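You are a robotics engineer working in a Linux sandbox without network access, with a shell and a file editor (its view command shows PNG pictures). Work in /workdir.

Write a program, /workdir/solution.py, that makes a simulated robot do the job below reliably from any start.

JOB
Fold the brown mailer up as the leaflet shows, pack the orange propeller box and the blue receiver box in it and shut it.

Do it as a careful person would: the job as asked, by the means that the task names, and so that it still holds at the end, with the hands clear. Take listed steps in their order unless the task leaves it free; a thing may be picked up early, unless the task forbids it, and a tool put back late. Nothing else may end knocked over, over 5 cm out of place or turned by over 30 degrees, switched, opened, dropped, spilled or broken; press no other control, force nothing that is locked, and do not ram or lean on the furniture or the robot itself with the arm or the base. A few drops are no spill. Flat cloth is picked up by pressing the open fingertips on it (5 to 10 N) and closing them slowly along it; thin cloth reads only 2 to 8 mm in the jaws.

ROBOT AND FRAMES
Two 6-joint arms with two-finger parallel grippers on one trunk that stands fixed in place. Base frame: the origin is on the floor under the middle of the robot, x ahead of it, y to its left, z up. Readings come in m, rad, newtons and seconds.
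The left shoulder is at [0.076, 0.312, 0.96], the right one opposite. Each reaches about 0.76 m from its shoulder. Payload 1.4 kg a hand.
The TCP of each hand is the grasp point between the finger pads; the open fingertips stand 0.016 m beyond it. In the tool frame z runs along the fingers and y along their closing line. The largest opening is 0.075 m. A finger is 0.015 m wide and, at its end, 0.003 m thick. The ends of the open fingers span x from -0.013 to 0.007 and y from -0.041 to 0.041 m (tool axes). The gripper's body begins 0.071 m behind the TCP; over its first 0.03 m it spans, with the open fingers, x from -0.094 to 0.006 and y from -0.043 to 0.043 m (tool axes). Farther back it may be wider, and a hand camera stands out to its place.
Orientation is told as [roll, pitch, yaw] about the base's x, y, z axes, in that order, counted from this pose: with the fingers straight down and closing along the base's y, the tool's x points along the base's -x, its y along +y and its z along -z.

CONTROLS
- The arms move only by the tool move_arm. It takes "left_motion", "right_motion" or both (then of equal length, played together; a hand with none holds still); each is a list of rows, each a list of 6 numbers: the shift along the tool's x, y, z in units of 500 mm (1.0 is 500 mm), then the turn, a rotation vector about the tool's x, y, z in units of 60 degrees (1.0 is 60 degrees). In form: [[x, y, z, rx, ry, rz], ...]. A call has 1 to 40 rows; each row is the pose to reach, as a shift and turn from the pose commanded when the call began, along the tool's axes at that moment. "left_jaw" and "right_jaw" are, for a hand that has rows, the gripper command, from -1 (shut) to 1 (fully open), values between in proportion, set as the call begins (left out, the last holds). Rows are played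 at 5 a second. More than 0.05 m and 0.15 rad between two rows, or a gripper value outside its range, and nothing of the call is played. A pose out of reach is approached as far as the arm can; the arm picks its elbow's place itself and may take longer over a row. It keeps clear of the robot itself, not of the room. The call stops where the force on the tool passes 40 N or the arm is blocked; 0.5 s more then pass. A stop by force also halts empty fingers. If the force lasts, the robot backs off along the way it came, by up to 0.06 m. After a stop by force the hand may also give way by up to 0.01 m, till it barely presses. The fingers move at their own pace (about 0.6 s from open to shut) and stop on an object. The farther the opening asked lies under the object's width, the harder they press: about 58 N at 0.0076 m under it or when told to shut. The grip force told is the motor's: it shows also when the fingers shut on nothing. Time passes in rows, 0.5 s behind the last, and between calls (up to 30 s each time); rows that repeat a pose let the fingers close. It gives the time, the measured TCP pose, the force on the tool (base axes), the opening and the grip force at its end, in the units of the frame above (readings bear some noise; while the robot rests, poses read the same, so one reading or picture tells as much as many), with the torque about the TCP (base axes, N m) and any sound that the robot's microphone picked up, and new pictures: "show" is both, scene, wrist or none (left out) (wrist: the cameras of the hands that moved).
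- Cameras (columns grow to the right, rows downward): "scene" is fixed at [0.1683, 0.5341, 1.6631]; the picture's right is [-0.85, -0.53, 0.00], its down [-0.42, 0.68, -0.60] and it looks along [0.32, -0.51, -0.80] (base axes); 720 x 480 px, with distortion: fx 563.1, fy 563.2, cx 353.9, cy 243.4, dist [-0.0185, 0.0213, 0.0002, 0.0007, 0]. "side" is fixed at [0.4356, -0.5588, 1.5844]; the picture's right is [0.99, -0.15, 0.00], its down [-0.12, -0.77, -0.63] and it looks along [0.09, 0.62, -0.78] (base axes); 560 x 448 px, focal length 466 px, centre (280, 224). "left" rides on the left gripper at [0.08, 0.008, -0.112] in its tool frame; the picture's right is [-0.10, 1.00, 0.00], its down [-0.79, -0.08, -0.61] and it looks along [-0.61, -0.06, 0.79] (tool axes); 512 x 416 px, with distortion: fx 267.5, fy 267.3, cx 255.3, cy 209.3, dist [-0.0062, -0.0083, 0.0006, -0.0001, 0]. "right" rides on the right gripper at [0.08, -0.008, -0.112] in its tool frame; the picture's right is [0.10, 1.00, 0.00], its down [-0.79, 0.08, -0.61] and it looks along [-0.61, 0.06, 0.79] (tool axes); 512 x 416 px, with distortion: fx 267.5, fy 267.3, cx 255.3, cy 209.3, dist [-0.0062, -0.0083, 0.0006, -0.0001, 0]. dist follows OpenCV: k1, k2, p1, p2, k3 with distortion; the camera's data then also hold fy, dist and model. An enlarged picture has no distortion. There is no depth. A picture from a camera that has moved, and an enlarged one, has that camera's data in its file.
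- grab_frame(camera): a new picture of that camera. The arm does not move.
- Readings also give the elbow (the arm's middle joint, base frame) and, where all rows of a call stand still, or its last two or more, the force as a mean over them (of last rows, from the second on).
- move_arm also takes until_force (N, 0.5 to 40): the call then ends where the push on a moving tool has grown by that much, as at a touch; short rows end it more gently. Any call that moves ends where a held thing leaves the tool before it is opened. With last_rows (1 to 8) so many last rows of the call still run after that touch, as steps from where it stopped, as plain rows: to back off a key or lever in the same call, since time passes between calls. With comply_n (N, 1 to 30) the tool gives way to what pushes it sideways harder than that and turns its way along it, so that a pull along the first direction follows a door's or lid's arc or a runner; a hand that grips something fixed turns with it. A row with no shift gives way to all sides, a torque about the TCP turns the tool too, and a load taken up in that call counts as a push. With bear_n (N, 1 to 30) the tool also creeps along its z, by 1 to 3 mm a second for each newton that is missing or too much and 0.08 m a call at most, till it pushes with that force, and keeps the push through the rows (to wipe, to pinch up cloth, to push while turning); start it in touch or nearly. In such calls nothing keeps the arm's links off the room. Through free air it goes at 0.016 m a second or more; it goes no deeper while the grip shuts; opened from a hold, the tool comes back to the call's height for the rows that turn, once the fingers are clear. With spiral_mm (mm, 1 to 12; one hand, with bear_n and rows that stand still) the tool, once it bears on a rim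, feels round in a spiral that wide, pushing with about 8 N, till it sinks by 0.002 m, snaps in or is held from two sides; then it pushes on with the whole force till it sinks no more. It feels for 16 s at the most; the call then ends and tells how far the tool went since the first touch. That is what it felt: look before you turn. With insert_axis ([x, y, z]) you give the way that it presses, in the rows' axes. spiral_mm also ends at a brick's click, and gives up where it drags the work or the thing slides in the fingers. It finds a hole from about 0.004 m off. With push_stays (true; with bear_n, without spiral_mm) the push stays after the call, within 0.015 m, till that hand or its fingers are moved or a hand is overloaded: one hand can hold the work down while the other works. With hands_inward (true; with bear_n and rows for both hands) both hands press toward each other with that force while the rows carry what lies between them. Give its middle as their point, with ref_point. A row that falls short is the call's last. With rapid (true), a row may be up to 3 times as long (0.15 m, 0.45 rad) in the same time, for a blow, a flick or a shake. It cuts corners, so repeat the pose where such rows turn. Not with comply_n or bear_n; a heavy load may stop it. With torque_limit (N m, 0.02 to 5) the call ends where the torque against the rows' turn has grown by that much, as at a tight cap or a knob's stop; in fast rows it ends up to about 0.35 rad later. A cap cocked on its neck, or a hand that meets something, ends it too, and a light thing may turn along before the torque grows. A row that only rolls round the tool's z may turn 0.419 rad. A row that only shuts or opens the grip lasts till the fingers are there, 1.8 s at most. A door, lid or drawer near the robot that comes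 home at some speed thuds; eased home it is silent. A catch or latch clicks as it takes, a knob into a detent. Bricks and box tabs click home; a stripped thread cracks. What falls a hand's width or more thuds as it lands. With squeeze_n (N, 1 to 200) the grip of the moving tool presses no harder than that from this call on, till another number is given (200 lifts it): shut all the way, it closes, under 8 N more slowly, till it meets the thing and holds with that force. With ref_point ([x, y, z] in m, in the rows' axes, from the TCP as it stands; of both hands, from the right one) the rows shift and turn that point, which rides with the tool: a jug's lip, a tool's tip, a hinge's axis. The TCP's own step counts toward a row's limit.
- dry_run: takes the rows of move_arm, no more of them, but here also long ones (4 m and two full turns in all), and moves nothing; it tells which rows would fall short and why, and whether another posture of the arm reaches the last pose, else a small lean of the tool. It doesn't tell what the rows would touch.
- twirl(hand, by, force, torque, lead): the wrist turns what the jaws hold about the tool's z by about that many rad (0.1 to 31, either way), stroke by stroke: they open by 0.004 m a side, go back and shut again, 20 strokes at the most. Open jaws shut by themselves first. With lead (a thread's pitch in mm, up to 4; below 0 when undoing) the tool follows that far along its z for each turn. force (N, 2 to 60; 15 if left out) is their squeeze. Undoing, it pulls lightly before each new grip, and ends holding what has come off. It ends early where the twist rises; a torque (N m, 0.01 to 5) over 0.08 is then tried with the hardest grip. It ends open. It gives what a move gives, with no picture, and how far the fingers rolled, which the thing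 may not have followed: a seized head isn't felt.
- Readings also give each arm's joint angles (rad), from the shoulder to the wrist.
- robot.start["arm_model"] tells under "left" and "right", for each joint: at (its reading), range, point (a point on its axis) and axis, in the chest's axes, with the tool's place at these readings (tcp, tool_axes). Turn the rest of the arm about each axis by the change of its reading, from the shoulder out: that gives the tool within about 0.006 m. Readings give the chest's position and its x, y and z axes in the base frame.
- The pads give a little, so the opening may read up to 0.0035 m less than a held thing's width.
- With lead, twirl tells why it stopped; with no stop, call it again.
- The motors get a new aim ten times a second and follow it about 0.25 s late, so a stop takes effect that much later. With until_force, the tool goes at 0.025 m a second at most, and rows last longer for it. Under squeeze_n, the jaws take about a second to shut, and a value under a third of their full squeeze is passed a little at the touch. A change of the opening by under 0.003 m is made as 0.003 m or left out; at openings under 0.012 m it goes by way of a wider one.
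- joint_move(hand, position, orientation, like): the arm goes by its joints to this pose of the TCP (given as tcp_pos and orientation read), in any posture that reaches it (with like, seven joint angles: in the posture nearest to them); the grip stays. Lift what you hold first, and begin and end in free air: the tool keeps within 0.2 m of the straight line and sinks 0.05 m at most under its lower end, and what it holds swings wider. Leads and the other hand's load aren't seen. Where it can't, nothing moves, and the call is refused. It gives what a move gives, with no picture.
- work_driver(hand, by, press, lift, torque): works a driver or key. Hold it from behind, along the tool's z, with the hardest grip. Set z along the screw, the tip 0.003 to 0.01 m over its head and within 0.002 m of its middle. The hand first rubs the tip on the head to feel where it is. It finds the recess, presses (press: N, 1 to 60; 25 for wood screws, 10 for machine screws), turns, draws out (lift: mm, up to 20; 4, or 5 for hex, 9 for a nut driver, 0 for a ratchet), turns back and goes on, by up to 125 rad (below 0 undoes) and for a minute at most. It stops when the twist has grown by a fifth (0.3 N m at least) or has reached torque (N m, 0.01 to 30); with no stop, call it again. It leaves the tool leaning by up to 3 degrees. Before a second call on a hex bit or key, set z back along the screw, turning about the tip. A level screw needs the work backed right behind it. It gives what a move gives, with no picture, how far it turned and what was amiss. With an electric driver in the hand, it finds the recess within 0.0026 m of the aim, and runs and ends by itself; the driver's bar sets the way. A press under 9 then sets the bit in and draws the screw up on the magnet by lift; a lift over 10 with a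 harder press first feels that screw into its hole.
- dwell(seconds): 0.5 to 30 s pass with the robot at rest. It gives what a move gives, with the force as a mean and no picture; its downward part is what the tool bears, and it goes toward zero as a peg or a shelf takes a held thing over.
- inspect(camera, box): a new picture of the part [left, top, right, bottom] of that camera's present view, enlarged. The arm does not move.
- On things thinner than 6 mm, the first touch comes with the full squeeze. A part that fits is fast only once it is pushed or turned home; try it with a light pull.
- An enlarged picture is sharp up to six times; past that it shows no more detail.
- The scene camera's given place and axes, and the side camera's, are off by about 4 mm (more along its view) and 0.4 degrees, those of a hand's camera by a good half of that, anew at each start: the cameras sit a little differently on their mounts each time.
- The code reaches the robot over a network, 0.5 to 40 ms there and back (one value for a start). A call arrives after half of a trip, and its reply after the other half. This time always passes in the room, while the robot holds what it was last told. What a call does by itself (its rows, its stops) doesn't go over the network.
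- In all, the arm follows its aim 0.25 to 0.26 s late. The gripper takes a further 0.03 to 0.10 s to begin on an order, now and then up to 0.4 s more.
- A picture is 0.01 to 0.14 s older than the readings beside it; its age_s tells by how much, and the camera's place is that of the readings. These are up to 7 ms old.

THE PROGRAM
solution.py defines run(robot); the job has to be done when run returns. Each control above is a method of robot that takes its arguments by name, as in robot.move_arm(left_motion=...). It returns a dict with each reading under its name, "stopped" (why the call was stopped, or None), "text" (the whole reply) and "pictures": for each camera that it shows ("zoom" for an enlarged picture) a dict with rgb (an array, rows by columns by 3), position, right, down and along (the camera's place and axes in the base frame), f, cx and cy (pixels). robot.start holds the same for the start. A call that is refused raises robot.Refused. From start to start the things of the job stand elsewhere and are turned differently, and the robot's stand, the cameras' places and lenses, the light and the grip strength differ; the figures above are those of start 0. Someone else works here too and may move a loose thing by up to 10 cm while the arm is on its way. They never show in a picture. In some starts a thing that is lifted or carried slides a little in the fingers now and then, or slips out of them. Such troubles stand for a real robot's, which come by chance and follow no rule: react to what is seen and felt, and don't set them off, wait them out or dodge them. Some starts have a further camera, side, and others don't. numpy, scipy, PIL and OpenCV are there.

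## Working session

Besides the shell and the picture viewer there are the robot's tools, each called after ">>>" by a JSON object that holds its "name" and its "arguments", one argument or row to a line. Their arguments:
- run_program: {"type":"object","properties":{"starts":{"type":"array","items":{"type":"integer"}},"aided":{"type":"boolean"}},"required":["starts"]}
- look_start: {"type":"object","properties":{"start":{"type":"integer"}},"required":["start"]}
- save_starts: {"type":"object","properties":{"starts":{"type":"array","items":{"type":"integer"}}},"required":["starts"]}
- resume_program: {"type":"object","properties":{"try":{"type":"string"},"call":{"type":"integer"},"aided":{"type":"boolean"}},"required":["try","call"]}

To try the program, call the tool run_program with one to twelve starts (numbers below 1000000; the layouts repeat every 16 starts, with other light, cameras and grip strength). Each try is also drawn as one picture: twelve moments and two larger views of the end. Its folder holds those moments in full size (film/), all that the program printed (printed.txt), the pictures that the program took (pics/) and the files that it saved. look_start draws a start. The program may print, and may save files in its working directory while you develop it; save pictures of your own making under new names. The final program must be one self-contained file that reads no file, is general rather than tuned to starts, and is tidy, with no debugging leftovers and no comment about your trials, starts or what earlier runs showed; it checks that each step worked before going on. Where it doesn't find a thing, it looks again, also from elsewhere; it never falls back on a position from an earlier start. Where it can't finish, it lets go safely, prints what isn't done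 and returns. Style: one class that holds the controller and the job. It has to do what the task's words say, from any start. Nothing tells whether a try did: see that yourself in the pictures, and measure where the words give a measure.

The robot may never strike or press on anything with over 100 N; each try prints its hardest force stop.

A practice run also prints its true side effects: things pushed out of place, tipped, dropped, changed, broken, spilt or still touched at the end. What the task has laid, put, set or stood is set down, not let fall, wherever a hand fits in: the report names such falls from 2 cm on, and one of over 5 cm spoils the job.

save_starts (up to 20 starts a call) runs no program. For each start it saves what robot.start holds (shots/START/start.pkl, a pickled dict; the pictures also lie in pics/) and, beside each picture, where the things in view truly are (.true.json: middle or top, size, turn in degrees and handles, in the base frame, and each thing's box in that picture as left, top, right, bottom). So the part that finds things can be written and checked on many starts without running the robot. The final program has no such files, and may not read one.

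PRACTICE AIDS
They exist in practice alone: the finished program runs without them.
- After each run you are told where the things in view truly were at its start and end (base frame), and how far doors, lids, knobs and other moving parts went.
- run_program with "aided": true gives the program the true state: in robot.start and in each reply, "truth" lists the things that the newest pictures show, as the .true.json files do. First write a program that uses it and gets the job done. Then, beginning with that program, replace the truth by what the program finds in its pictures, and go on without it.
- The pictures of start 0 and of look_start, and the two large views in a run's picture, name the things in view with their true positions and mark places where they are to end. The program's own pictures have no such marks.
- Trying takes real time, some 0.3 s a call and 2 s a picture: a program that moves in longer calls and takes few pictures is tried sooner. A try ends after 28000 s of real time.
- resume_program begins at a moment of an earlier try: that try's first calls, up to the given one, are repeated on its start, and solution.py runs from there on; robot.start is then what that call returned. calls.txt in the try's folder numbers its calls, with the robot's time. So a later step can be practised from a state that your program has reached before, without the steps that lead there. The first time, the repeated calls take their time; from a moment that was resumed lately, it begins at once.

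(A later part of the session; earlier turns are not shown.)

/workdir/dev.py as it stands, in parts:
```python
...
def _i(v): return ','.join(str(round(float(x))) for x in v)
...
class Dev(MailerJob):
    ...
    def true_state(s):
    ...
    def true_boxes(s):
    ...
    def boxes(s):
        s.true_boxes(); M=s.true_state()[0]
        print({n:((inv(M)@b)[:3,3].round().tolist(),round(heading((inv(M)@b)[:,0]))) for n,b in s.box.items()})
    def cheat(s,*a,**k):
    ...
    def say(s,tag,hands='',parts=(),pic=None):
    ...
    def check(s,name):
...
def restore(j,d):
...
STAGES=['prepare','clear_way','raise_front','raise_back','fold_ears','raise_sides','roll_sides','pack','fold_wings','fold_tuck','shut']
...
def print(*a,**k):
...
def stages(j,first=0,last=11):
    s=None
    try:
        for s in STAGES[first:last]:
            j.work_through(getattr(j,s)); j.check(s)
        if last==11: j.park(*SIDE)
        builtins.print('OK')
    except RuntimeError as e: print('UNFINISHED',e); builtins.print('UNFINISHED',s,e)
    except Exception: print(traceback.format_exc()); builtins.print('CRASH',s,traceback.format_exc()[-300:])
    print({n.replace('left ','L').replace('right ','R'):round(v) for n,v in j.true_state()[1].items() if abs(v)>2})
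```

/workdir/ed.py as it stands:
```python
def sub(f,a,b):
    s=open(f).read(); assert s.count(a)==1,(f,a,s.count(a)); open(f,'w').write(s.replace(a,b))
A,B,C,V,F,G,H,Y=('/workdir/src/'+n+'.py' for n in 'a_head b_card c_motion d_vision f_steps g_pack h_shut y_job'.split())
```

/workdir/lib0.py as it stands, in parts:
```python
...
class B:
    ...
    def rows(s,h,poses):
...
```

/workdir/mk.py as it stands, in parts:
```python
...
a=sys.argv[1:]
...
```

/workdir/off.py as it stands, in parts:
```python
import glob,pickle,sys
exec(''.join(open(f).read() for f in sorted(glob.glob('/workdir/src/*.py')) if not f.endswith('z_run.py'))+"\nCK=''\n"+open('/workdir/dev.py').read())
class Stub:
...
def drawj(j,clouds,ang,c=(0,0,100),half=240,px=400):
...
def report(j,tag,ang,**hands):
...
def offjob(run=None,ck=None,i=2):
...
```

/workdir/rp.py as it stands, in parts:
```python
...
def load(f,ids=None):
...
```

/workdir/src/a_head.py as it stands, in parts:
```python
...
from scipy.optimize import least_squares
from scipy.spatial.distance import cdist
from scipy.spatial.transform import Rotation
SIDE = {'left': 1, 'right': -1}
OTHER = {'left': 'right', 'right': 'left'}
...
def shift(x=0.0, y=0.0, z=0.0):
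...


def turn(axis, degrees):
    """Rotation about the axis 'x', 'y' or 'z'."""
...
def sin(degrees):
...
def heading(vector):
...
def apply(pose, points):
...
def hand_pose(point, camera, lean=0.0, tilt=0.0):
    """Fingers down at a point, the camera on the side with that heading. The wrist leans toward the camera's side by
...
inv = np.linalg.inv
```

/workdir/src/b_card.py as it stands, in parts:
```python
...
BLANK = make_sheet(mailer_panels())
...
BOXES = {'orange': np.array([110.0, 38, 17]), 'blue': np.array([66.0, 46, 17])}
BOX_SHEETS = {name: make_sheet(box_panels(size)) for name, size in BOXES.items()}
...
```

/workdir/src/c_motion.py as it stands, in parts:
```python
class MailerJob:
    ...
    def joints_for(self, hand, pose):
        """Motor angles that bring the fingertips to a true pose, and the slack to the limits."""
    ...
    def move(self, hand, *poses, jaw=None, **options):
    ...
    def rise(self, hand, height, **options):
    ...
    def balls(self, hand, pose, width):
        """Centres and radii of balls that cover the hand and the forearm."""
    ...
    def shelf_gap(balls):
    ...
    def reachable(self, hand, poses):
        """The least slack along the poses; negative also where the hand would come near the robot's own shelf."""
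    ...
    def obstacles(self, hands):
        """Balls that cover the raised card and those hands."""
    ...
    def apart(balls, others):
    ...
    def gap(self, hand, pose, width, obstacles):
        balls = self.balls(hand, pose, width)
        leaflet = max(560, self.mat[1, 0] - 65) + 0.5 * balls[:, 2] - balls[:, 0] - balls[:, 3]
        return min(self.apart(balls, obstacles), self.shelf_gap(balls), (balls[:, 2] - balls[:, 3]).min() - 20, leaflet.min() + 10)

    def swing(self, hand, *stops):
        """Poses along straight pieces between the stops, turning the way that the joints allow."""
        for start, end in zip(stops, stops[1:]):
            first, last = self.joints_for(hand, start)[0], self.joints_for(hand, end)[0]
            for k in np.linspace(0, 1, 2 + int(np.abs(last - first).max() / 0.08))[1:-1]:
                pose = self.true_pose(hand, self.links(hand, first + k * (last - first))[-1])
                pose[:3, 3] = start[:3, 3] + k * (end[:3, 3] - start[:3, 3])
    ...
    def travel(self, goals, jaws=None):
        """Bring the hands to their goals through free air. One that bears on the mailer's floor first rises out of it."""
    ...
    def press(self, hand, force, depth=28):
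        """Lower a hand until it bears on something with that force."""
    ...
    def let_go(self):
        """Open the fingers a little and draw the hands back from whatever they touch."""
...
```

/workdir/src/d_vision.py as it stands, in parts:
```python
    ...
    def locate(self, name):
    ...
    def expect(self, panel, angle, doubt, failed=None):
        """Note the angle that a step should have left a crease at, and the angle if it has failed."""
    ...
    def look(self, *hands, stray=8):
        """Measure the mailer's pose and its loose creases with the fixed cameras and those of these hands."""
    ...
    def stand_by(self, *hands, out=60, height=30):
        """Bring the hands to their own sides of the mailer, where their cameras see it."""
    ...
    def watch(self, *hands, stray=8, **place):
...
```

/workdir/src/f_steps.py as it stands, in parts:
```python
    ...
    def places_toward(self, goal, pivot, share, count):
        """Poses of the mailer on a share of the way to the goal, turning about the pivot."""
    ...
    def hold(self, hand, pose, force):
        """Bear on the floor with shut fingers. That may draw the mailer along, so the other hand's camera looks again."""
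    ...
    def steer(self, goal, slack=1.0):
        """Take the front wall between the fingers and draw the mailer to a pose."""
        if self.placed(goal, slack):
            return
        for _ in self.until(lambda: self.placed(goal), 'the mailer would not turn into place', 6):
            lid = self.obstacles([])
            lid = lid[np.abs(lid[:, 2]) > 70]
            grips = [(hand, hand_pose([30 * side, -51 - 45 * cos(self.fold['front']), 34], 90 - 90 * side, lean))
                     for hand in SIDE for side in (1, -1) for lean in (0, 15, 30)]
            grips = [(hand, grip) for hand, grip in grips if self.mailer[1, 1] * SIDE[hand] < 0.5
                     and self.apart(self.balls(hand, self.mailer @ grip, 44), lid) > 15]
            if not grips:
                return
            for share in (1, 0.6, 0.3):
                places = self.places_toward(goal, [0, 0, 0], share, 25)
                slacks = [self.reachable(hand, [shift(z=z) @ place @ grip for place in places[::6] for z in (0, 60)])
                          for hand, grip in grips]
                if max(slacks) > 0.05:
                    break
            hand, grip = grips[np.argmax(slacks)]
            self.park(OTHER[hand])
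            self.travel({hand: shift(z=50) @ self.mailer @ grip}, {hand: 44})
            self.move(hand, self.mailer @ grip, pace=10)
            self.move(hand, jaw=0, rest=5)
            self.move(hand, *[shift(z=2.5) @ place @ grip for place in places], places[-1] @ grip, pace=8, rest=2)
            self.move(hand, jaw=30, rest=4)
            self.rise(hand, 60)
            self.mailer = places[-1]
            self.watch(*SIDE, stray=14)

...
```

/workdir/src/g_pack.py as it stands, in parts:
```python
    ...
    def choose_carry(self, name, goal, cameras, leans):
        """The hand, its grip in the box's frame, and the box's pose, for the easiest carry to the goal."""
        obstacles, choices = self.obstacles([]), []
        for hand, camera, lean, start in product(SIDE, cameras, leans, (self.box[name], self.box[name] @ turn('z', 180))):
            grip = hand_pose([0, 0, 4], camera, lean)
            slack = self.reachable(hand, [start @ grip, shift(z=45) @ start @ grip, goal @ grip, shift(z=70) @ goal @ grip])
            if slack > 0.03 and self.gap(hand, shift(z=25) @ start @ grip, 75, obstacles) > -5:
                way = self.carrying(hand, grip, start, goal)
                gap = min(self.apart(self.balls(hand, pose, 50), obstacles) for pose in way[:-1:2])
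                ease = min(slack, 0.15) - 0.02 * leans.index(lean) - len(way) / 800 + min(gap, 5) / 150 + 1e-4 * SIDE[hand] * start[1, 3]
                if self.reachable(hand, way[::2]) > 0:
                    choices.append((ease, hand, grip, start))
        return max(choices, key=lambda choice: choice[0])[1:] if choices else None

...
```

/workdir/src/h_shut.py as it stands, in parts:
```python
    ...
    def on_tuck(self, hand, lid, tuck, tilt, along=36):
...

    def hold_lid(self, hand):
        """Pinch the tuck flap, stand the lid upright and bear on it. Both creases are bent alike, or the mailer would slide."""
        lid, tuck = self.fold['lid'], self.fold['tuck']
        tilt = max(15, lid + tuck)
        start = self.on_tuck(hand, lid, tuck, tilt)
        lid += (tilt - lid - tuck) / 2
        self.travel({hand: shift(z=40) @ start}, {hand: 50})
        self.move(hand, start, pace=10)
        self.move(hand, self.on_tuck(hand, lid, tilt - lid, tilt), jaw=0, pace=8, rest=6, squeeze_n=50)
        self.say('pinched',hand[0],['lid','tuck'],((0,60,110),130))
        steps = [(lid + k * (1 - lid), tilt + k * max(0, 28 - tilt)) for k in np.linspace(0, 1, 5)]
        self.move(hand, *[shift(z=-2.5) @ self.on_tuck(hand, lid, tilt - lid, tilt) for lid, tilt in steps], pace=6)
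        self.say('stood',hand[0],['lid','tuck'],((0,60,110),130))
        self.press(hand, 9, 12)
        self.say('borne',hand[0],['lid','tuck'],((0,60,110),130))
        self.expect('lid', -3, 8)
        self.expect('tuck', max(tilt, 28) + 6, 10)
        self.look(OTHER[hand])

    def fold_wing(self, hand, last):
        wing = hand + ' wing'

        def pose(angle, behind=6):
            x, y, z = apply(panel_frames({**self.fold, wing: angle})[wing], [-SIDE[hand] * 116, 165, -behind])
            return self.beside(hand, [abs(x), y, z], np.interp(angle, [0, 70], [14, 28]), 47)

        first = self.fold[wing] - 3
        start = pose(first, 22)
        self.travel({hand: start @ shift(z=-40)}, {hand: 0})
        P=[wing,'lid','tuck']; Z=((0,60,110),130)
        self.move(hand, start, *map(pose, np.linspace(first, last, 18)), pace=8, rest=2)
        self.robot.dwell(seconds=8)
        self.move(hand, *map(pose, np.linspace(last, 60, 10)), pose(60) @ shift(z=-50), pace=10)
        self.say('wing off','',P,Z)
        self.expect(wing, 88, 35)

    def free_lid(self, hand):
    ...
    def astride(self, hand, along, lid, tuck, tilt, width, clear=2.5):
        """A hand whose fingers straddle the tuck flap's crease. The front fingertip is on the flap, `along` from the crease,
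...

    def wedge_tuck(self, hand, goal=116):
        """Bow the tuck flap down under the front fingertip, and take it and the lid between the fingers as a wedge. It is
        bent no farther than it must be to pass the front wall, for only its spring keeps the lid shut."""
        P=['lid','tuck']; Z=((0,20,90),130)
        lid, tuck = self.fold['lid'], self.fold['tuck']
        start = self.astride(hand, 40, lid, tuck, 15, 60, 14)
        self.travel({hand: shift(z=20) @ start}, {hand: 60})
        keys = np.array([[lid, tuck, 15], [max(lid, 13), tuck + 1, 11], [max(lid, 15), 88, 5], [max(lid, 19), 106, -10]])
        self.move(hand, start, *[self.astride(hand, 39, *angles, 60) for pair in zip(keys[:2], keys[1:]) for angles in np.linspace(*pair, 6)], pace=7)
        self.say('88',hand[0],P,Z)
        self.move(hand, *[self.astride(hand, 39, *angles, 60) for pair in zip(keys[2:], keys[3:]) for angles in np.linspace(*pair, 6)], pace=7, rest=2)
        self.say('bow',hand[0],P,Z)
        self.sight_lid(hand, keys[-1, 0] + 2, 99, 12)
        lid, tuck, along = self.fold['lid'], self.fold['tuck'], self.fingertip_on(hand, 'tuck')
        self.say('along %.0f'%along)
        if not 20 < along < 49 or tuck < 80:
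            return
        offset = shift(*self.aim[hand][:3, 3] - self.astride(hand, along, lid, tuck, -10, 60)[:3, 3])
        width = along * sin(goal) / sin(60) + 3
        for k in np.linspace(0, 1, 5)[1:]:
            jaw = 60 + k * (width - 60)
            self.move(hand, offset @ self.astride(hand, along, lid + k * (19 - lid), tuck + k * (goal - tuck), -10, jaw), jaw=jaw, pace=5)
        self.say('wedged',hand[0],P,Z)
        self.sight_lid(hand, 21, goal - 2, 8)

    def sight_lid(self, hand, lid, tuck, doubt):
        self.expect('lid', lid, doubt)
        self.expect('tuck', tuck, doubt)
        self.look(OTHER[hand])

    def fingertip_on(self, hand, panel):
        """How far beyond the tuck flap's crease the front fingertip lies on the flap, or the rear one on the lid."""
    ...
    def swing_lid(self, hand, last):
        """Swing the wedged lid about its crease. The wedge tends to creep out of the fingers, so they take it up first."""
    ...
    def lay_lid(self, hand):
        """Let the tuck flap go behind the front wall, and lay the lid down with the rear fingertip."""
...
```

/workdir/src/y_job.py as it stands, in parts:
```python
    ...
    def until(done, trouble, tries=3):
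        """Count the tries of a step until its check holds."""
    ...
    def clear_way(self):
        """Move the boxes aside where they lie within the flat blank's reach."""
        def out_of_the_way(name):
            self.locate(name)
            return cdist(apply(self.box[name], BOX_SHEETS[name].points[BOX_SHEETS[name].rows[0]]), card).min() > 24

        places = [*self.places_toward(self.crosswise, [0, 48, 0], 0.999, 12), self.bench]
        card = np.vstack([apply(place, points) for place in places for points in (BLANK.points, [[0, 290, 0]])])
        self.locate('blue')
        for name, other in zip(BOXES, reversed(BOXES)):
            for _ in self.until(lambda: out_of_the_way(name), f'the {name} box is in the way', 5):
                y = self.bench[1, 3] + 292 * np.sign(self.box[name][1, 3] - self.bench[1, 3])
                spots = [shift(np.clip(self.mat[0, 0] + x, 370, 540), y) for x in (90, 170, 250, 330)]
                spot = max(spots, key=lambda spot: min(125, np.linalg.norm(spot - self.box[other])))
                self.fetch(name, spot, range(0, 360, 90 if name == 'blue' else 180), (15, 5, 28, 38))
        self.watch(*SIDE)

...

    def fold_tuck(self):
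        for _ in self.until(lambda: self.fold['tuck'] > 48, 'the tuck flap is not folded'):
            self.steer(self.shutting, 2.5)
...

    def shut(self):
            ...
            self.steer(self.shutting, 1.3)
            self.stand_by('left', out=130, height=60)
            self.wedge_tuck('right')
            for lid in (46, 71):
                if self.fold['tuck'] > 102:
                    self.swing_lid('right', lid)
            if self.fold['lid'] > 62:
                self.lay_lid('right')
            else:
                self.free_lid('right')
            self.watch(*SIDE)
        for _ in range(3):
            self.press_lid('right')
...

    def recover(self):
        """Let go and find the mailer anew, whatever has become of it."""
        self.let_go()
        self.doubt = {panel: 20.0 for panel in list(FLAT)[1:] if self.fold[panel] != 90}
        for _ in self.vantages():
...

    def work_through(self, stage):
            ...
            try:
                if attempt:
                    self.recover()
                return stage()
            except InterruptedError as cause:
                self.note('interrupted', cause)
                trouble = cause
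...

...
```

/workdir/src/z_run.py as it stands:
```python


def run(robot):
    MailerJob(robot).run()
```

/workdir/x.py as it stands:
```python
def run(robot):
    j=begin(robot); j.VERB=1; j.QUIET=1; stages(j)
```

```bash
cd /workdir && sed -n '64,70p' runs/085_start14/calls.txt | cut -c1-260; ls runs/085_start14/film; grep -n "orange" runs/085_start15/log.txt | head; sed -n 255,290p src/f_steps.py | head -0
```

```text
64 119.5 s grab_frame
65 121.2 s move_arm
66 127.4 s move_arm
67 134.7 s move_arm
68 136.0 s move_arm
69 136.8 s joint_move
70 139.9 s move_arm
00_0s.png
01_22s.png
02_40s.png
03_81s.png
04_102s.png
05_127s.png
06_149s.png
07_170s.png
08_197s.png
09_236s.png
10_265s.png
11_304s.png
4:63 box orange 0.64 0.55 [0.2 1.9] 0
60:511 packed orange 0,0,0,0
61:516 box orange 0.64 0.55 [0.1 1.8] 0
63:526 packed orange 0,0,0,0
64:531 box orange 0.65 0.55 [-0.1  0.4] -1
65:534 box orange 0.71 0.29 [-0.8  0.1] 0
66:538 gripped orange l -254,94,4 e 1,0,0 F 0,0,-1 w 36 box 1,1,-5 tilt 0
67:540 over orange l 0,6,76 e 0,0,-2 F 0,1,0 w 36 box 0,-1,-5 tilt 0
68:542 down orange l -1,5,6 e -1,-1,1 F 0,0,0 w 36 box 0,-2,-5 tilt 0
70:553 packed orange 113,130,4,0
```

```bash
cd /workdir && python - <<'E'
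from ed import *
import re
s=open(H).read()
a=s.index("    def hold_lid(self, hand):"); b=s.index("    def fold_wing(self")
s=s[:a]+'''    def hold_lid(self, hand):
        """Pinch the tuck flap, stand the lid nearly upright and bear on it. The open fingers first bring the flap into line
        with themselves by the lid's slack, or the pinch would drag the mailer."""
        lid, tuck = self.fold['lid'], self.fold['tuck']
        tilt = max(15, lid + tuck)
        start = self.on_tuck(hand, lid, tuck, tilt)
        self.travel({hand: shift(z=40) @ start}, {hand: 50})
        self.move(hand, start, self.on_tuck(hand, tilt - tuck, tuck, tilt), pace=10)
        self.move(hand, jaw=0, rest=6, squeeze_n=50)
        self.say('pinched',hand[0],['lid','tuck'],((0,60,110),130))
        steps = np.linspace([tilt - tuck, tilt], [-4, max(28, tilt)], 5)
        self.move(hand, *[shift(z=-2.5) @ self.on_tuck(hand, lid, tilt - lid, tilt) for lid, tilt in steps], pace=6)
        self.say('stood',hand[0],['lid','tuck'],((0,60,110),130))
        self.press(hand, 9, 12)
        self.say('borne',hand[0],['lid','tuck'],((0,60,110),130))
        self.expect('lid', -6, 8)
        self.expect('tuck', max(28, tilt) + 8, 10)
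        self.look(OTHER[hand])

'''+s[b:]
a=s.index("    def wedge_tuck(self"); b=s.index("    def sight_lid(self")
s=s[:a]+'''    def bow_tuck(self, hand):
        """Bow the tuck flap down under the front fingertip. The lid leans forward meanwhile as far as its spring lets it."""
        P=['lid','tuck']; Z=((0,20,90),130)
        lid, tuck = self.fold['lid'], self.fold['tuck']
        start = self.astride(hand, 43, lid, tuck, 15, 60, 14)
        keys = np.maximum([[lid, tuck, 15], [10, 60, 12], [22, 76, 6], [27, 92, -2], [26, 106, -10]], [lid, tuck, -10])
        self.travel({hand: shift(z=20) @ start}, {hand: 60})
        self.move(hand, start, *[self.astride(hand, 43, *angles, 60) for pair in zip(keys, keys[1:]) for angles in np.linspace(*pair, 5)],
                  pace=7, rest=2)
        self.say('bow',hand[0],P,Z)
        self.sight_lid(hand, keys[-1, 0] + 2, 102, 10)

    def wedge_tuck(self, hand, goal=116):
        """Take the bowed flap and the lid between the fingers as a wedge. The flap is bent no farther than it must be to pass
        the front wall, for only its spring keeps the lid shut."""
        P=['lid','tuck']; Z=((0,20,90),130)
        lid, tuck, along = self.fold['lid'], self.fold['tuck'], self.fingertip_on(hand, 'tuck')
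        self.say('along %.0f'%along)
        offset = shift(*self.aim[hand][:3, 3] - self.astride(hand, along, lid, tuck, -10, 60)[:3, 3])
        for angle, jaw in np.linspace([tuck, 60], [goal, along * sin(goal) / sin(60) + 3], 5)[1:]:
            self.move(hand, offset @ self.astride(hand, along, lid - 2, angle, -10, jaw), jaw=jaw, pace=5)
        self.say('wedged',hand[0],P,Z)

'''+s[b:]
open(H,'w').write(s)

sub(Y,'''            self.stand_by('left', out=130, height=60)
            self.wedge_tuck('right')
            for lid in (46, 71):
                if self.fold['tuck'] > 102:
                    self.swing_lid('right', lid)
            if self.fold['lid'] > 62:
                self.lay_lid('right')
            else:
                self.free_lid('right')
            self.watch(*SIDE)
''','''            self.stand_by('right', out=130, height=60)
            self.hold('left', self.beside('left', [74, -48, 57], 14, 47), 11)
            self.bow_tuck('right')
            if self.fold['tuck'] > 82 and 20 < self.fingertip_on('right', 'tuck') < 54:
                self.wedge_tuck('right')
            self.rise('left', 25)
            self.stand_by('left', out=130, height=60)
            self.sight_lid('right', self.fold['lid'], self.fold['tuck'] + 10, 9)
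            for lid in (48, 71):
                if self.fold['tuck'] > 102:
                    self.swing_lid('right', lid)
            if self.fold['lid'] > 62:
                self.lay_lid('right')
            else:
                self.let_go()
                self.expect('lid', 0.6 * self.fold['lid'], 12)
                self.expect('tuck', 62, 12)
            self.watch(*SIDE)
''')
sub(Y,'''        def out_of_the_way(name):
            self.locate(name)
            return cdist(apply(self.box[name], BOX_SHEETS[name].points[BOX_SHEETS[name].rows[0]]), card).min() > 24

        places = [*self.places_toward(self.crosswise, [0, 48, 0], 0.999, 12), self.bench]
        card = np.vstack([apply(place, points) for place in places for points in (BLANK.points, [[0, 290, 0]])])
        self.locate('blue')
        for name, other in zip(BOXES, reversed(BOXES)):
            for _ in self.until(lambda: out_of_the_way(name), f'the {name} box is in the way', 5):
                y = self.bench[1, 3] + 292 * np.sign(self.box[name][1, 3] - self.bench[1, 3])
                spots = [shift(np.clip(self.mat[0, 0] + x, 370, 540), y) for x in (90, 170, 250, 330)]
                spot = max(spots, key=lambda spot: min(125, np.linalg.norm(spot - self.box[other])))
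                self.fetch(name, spot, range(0, 360, 90 if name == 'blue' else 180), (15, 5, 28, 38))
''','''        def clearance(name, pose):
            return card.query(apply(pose, BOX_SHEETS[name].points[BOX_SHEETS[name].rows[0]])[:, :2])[0].min()

        def out_of_the_way(name):
            self.locate(name)
            return clearance(name, self.box[name]) > 18

        def merit(spot):
            beside = min(130, np.linalg.norm(spot - self.box[other]))
            outlying = max(0, spot[0, 3] - 520) + max(0, abs(spot[1, 3] - self.mat[:, 1].mean()) - 295)
            return min(36, clearance(name, spot)) + beside / 2 - outlying / 6 - np.linalg.norm(spot - self.box[name]) / 40

        places = [*self.places_toward(self.crosswise, [0, 48, 0], 0.999, 12), self.bench]
        card = KDTree(np.vstack([apply(place, points) for place in places for points in (BLANK.points, [[0, 290, 0]])])[:, :2])
        spots = [shift(x, y) for x in np.arange(max(310, self.mat[0, 0] + 45), min(590, self.mat[1, 0] - 40), 15)
                 for y in np.arange(self.mat[0, 1], self.mat[1, 1], 12)]
        self.locate('blue')
        for name, other in zip(BOXES, reversed(BOXES)):
            for _ in self.until(lambda: out_of_the_way(name), f'the {name} box is in the way', 5):
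                self.fetch(name, max(spots, key=merit), range(0, 360, 90 if name == 'blue' else 180), (15, 5, 28, 38))
''')
sub(A,"from scipy.spatial.distance","from scipy.spatial import KDTree\nfrom scipy.spatial.distance")
sub(C,'''        leaflet = max(560, self.mat[1, 0] - 65) + 0.5 * balls[:, 2] - balls[:, 0] - balls[:, 3]
        return min(self.apart(balls, obstacles), self.shelf_gap(balls), (balls[:, 2] - balls[:, 3]).min() - 20, leaflet.min() + 10)
''','''        leaflet = max(560, self.mat[1, 0] - 65) + 0.5 * balls[:, 2] - balls[:, 0] - balls[:, 3]
        return min(self.apart(balls, obstacles), self.shelf_gap(balls), (balls[:, 2] - balls[:, 3]).min() - 20, leaflet.min() + 10,
                   self.clutter_gap(balls))

    def clutter_gap(self, balls):
        """How far the balls keep from the low things that lie beside the mat."""
        inward = np.minimum(balls[:, 1] - self.mat[0, 1], self.mat[1, 1] - balls[:, 1])
        return (np.maximum(inward + 60, balls[:, 2] - 45) - balls[:, 3]).min()
''')
sub(G,'''                gap = min(self.apart(self.balls(hand, pose, 50), obstacles) for pose in way[:-1:2])
''','''                gap = min(*[self.apart(self.balls(hand, pose, 50), obstacles) for pose in way[:-1:2]],
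                          *[self.clutter_gap(self.balls(hand, pose @ grip, 75)) for pose in (start, goal)])
''')
E
cat > t.py <<'E'
exec(open('rp.py').read())
import json
ims=[]
for i in range(16):
    fs=sorted(glob.glob(f'runs/08[2-5]_start{i}/ck_prepare.pkl')+glob.glob(f'runs/08[2-5]_start{i+16}/ck_prepare.pkl'))
    j=offjob(); d=pickle.load(open(fs[-1],'rb')); j.reply={}; restore(j,d)
    places=[*j.places_toward(j.crosswise,[0,48,0],0.999,12),j.bench]
    card=np.vstack([apply(p,pts) for p in places for pts in (BLANK.points,[[0,290,0]])])
    im=np.full((200,280,3),255,np.uint8); f=lambda P:(np.c_[140-np.atleast_2d(P)[:,1]/3.8,225-np.atleast_2d(P)[:,0]/3.8]).astype(np.int32)
    cv2.rectangle(im,*[tuple(map(int,u)) for u in f(j.mat)],(180,220,230),-1)
    for u in f(card): cv2.circle(im,tuple(map(int,u)),0,(200,160,100),-1)
    j.true_boxes(); j.locate=lambda n:None; j.watch=lambda *a,**k:None
    def dr(n,th): cv2.polylines(im,[f(apply(j.box[n],BOX_SHEETS[n].points[BOX_SHEETS[n].rows[0]]))],True,(255,120,0) if n=='orange' else (0,0,255),th)
    def fetch(name,goal,cams,leans):
        dr(name,1); c=j.choose_carry(name,goal,cams,leans)
        print(i,name,j.box[name][:2,3].round(),goal[:2,3].round(),c and (c[0],round(np.degrees(np.arccos(-c[1][2,2]))),round(j.clutter_gap(j.balls(c[0],goal@c[1],75)))))
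        j.box[name]=goal
    j.fetch=fetch
    t=time.time()
    try: j.clear_way()
    except RuntimeError as e: print(i,e)
    for n in BOXES: dr(n,2)
    cv2.putText(im,str(i),(3,15),0,.5,(0,0,0)); ims.append(im)
csheet(ims,4,'v/a.png')
E
python t.py
```

```text
3 orange [519. 227.] [520. 288.] ('left', 15, 72)
4 orange [525. 203.] [514. 220.] ('left', 15, 56)
4 blue [ 522. -341.] [ 409. -344.] ('right', 15, 24)
6 orange [375. 277.] [370. 312.] ('left', 15, 20)
7 orange [365. 201.] [370. 244.] ('left', 15, 84)
9 orange [339.  97.] [341. 172.] ('left', 15, 64)
10 orange [538. 252.] [517. 320.] ('left', 15, 44)
10 blue [ 565. -236.] [ 367. -280.] ('right', 15, 29)
11 orange [447. 141.] [490. 212.] ('left', 15, 72)
12 orange [373. 308.] [370. 324.] ('left', 15, 60)
12 blue [ 541. -143.] [ 520. -228.] ('right', 15, 46)
13 orange [356. 140.] [355. 172.] ('left', 15, 60)
14 orange [652. 103.] [521. 192.] None
14 blue [ 472. -340.] [ 536. -396.] ('right', 15, 24)
15 blue [ 520. -239.] [ 513. -264.] ('right', 15, 48)
```

View /workdir/v/a.png

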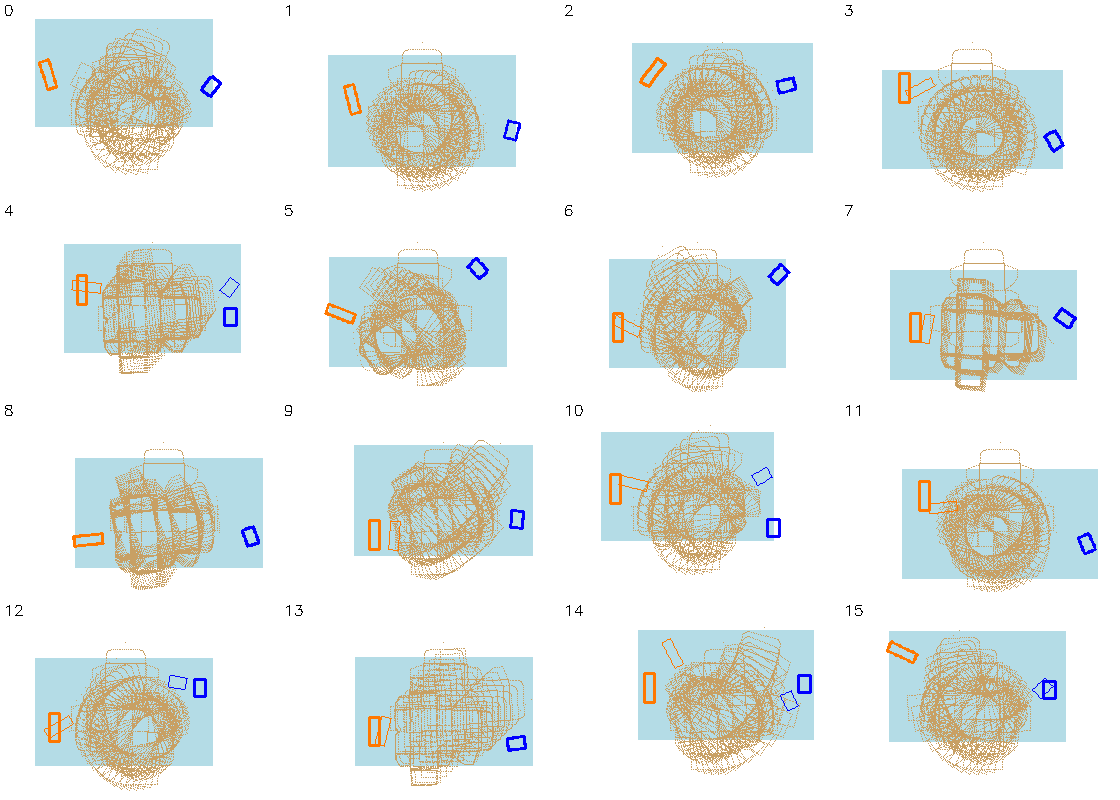

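```bash
cd /workdir && python - <<'E'
from ed import *
sub(Y,"min(36, clearance(name, spot))","min(42, clearance(name, spot))")
E
cat > t.py <<'E'
exec(open('rp.py').read())
ims=[]
for y in (-30,-75):
  for x in (385,415):
    j=offjob('085_start17','fold_tuck'); j.mailer=shift(x,y)@turn('z',-93)
    L=j.beside('left',[74,-48,57],14,47); print(x,y)
    for lid,tuck,tilt in [[-21,54,15],[10, 60, 12], [22, 76, 6], [27, 92, -2], [26, 106, -10]]:
        R=j.astride('right',43,lid,tuck,tilt,60); ang={**j.fold,'lid':lid,'tuck':tuck}
        if (x,y)==(385,-30): P=report(j,(lid,tuck),ang,left=(L,0),right=(R,60))
        else: print(round(j.joints_for('left',L)[1],2),round(j.joints_for('right',R)[1],2),end=' | ')
    if (x,y)==(385,-30): ims.append(drawj(j,P,ang,(0,0,120),200,400))
    print('start',j.joints_for('right',shift(z=20)@j.astride('right',43,-21,54,15,60,14))[1])
csheet(ims,1,'v/a.png')
j.mailer=shift(420,-50)@turn('z',-93)
for lid,tuck in ((-21,54),(7,55),(6,11),(20,62)):
    j.fold.update(lid=lid,tuck=tuck); ob=j.obstacles([]); ob=ob[np.abs(ob[:,2])>70]
    print(lid,tuck,[(X,lean,w,round(j.apart(j.balls('right',j.mailer@hand_pose([X,-51,34],0,lean),w),ob)),round(j.reachable('right',[shift(z=z)@j.mailer@hand_pose([X,-51,34],0,lean) for z in (0,60)]),2)) for X,lean in ((30,0),(30,15),(30,30),(40,45)) for w in (44,30)])
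E
python t.py
```

```text
385 -30
(-21, 54) l: slack 0.67 shelf 44 z 82 {'front': 1, 'left front ear': 2, 'left outer': 3, 'left top': 1, 'left inner': 1} r: slack 0.53 shelf 236 z 262 {'tuck': 0} gap 102
(10, 60) l: slack 0.67 shelf 44 z 82 {'front': 1, 'left front ear': 2, 'left outer': 3, 'left top': 1, 'left inner': 1} r: slack 0.65 shelf 186 z 249 {'tuck': 0} gap 101
(22, 76) l: slack 0.67 shelf 44 z 82 {'front': 1, 'left front ear': 2, 'left outer': 3, 'left top': 1, 'left inner': 1} r: slack 0.67 shelf 161 z 225 {'tuck': 1} gap 91
(27, 92) l: slack 0.67 shelf 44 z 82 {'front': 1, 'left front ear': 2, 'left outer': 3, 'left top': 1, 'left inner': 1} r: slack 0.58 shelf 162 z 203 {'lid': 9, 'tuck': 1} gap 85
(26, 106) l: slack 0.67 shelf 44 z 82 {'front': 1, 'left front ear': 2, 'left outer': 3, 'left top': 1, 'left inner': 1} r: slack 0.41 shelf 177 z 187 {'lid': 6, 'tuck': 2} gap 78
start 0.38916413787537785
415 -30
0.8 0.41 | 0.8 0.6 | 0.8 0.61 | 0.8 0.5 | 0.8 0.31 | start 0.12048297187741763
385 -75
0.74 0.57 | 0.74 0.68 | 0.74 0.69 | 0.74 0.6 | 0.74 0.44 | start 0.445954425619588
415 -75
0.86 0.5 | 0.86 0.63 | 0.86 0.64 | 0.86 0.53 | 0.86 0.35 | start 0.3527735774274887
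-21 54 [(30, 0, 44, 23, np.float64(0.49)), (30, 0, 30, 23, np.float64(0.49)), (30, 15, 44, 26, np.float64(0.73)), (30, 15, 30, 26, np.float64(0.73)), (30, 30, 44, 24, np.float64(0.96)), (30, 30, 30, 25, np.float64(0.96)), (40, 45, 44, 19, np.float64(0.83)), (40, 45, 30, 24, np.float64(0.83))]
7 55 [(30, 0, 44, -11, np.float64(0.49)), (30, 0, 30, -11, np.float64(0.49)), (30, 15, 44, 4, np.float64(0.73)), (30, 15, 30, 4, np.float64(0.73)), (30, 30, 44, -2, np.float64(0.96)), (30, 30, 30, -2, np.float64(0.96)), (40, 45, 44, -9, np.float64(0.83)), (40, 45, 30, -3, np.float64(0.83))]
6 11 [(30, 0, 44, -12, np.float64(0.49)), (30, 0, 30, -12, np.float64(0.49)), (30, 15, 44, -7, np.float64(0.73)), (30, 15, 30, -7, np.float64(0.73)), (30, 30, 44, -9, np.float64(0.96)), (30, 30, 30, -9, np.float64(0.96)), (40, 45, 44, -8, np.float64(0.83)), (40, 45, 30, -2, np.float64(0.83))]
20 62 [(30, 0, 44, -18, np.float64(0.49)), (30, 0, 30, -18, np.float64(0.49)), (30, 15, 44, -19, np.float64(0.73)), (30, 15, 30, -19, np.float64(0.73)), (30, 30, 44, -22, np.float64(0.96)), (30, 30, 30, -22, np.float64(0.96)), (40, 45, 44, -21, np.float64(0.83)), (40, 45, 30, -21, np.float64(0.83))]
```

View /workdir/v/a.png

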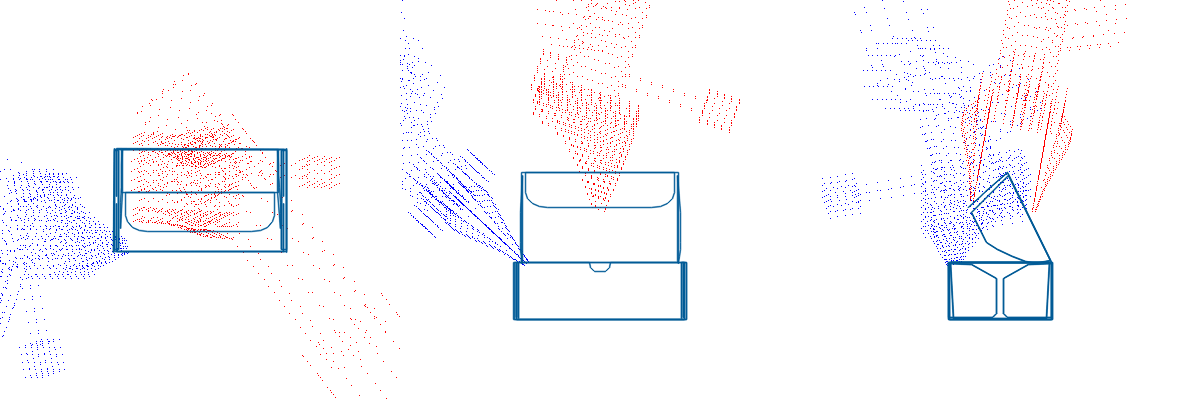

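```bash
cd /workdir && python - <<'E'
from ed import *
sub(F,'''                     and self.apart(self.balls(hand, self.mailer @ grip, 44), lid) > 15]
''','''                     and self.apart(self.balls(hand, self.mailer @ grip, 44), lid) > 3 and self.reachable(hand, [self.mailer @ grip]) > 0.05]
''')
sub(F,'''                slacks = [self.reachable(hand, [shift(z=z) @ place @ grip for place in places[::6] for z in (0, 60)])
                          for hand, grip in grips]
''','''                slacks = [min(self.reachable(hand, [shift(z=z) @ place @ grip for place in places[::6] for z in (0, 60)]),
                              0.05 + self.apart(self.balls(hand, self.mailer @ grip, 44), lid) / 60) for hand, grip in grips]
''')
sub(Y,'''        """Let go and find the mailer anew, whatever has become of it."""
        self.let_go()
''','''        """Find the mailer anew, whatever has become of it."""
''')
sub(Y,'''                if attempt:
                    self.recover()
''','''                if attempt:
                    self.let_go()
                if attempt and stage != self.prepare:
                    self.recover()
''')
sub('/workdir/dev.py',"j.work_through(getattr(j,s)); j.check(s)\n","j.work_through(getattr(j,s)); j.check(s)\n            if s in STAGES[7:10]: j.boxes()\n")
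sub('/workdir/dev.py',"""        s.true_boxes(); M=s.true_state()[0]
        print({n:((inv(M)@b)[:3,3].round().tolist(),round(heading((inv(M)@b)[:,0]))) for n,b in s.box.items()})""","""        keep=dict(s.box); s.true_boxes(); M=s.true_state()[0]
        print({n:(_i((inv(M)@b)[:3,3]),round(heading((inv(M)@b)[:,0]))) for n,b in s.box.items()}); s.box=keep""")
E
python mk.py x.py && mkdir -p old/src_086 && cp src/*.py old/src_086/
```

```text
(no output)
```

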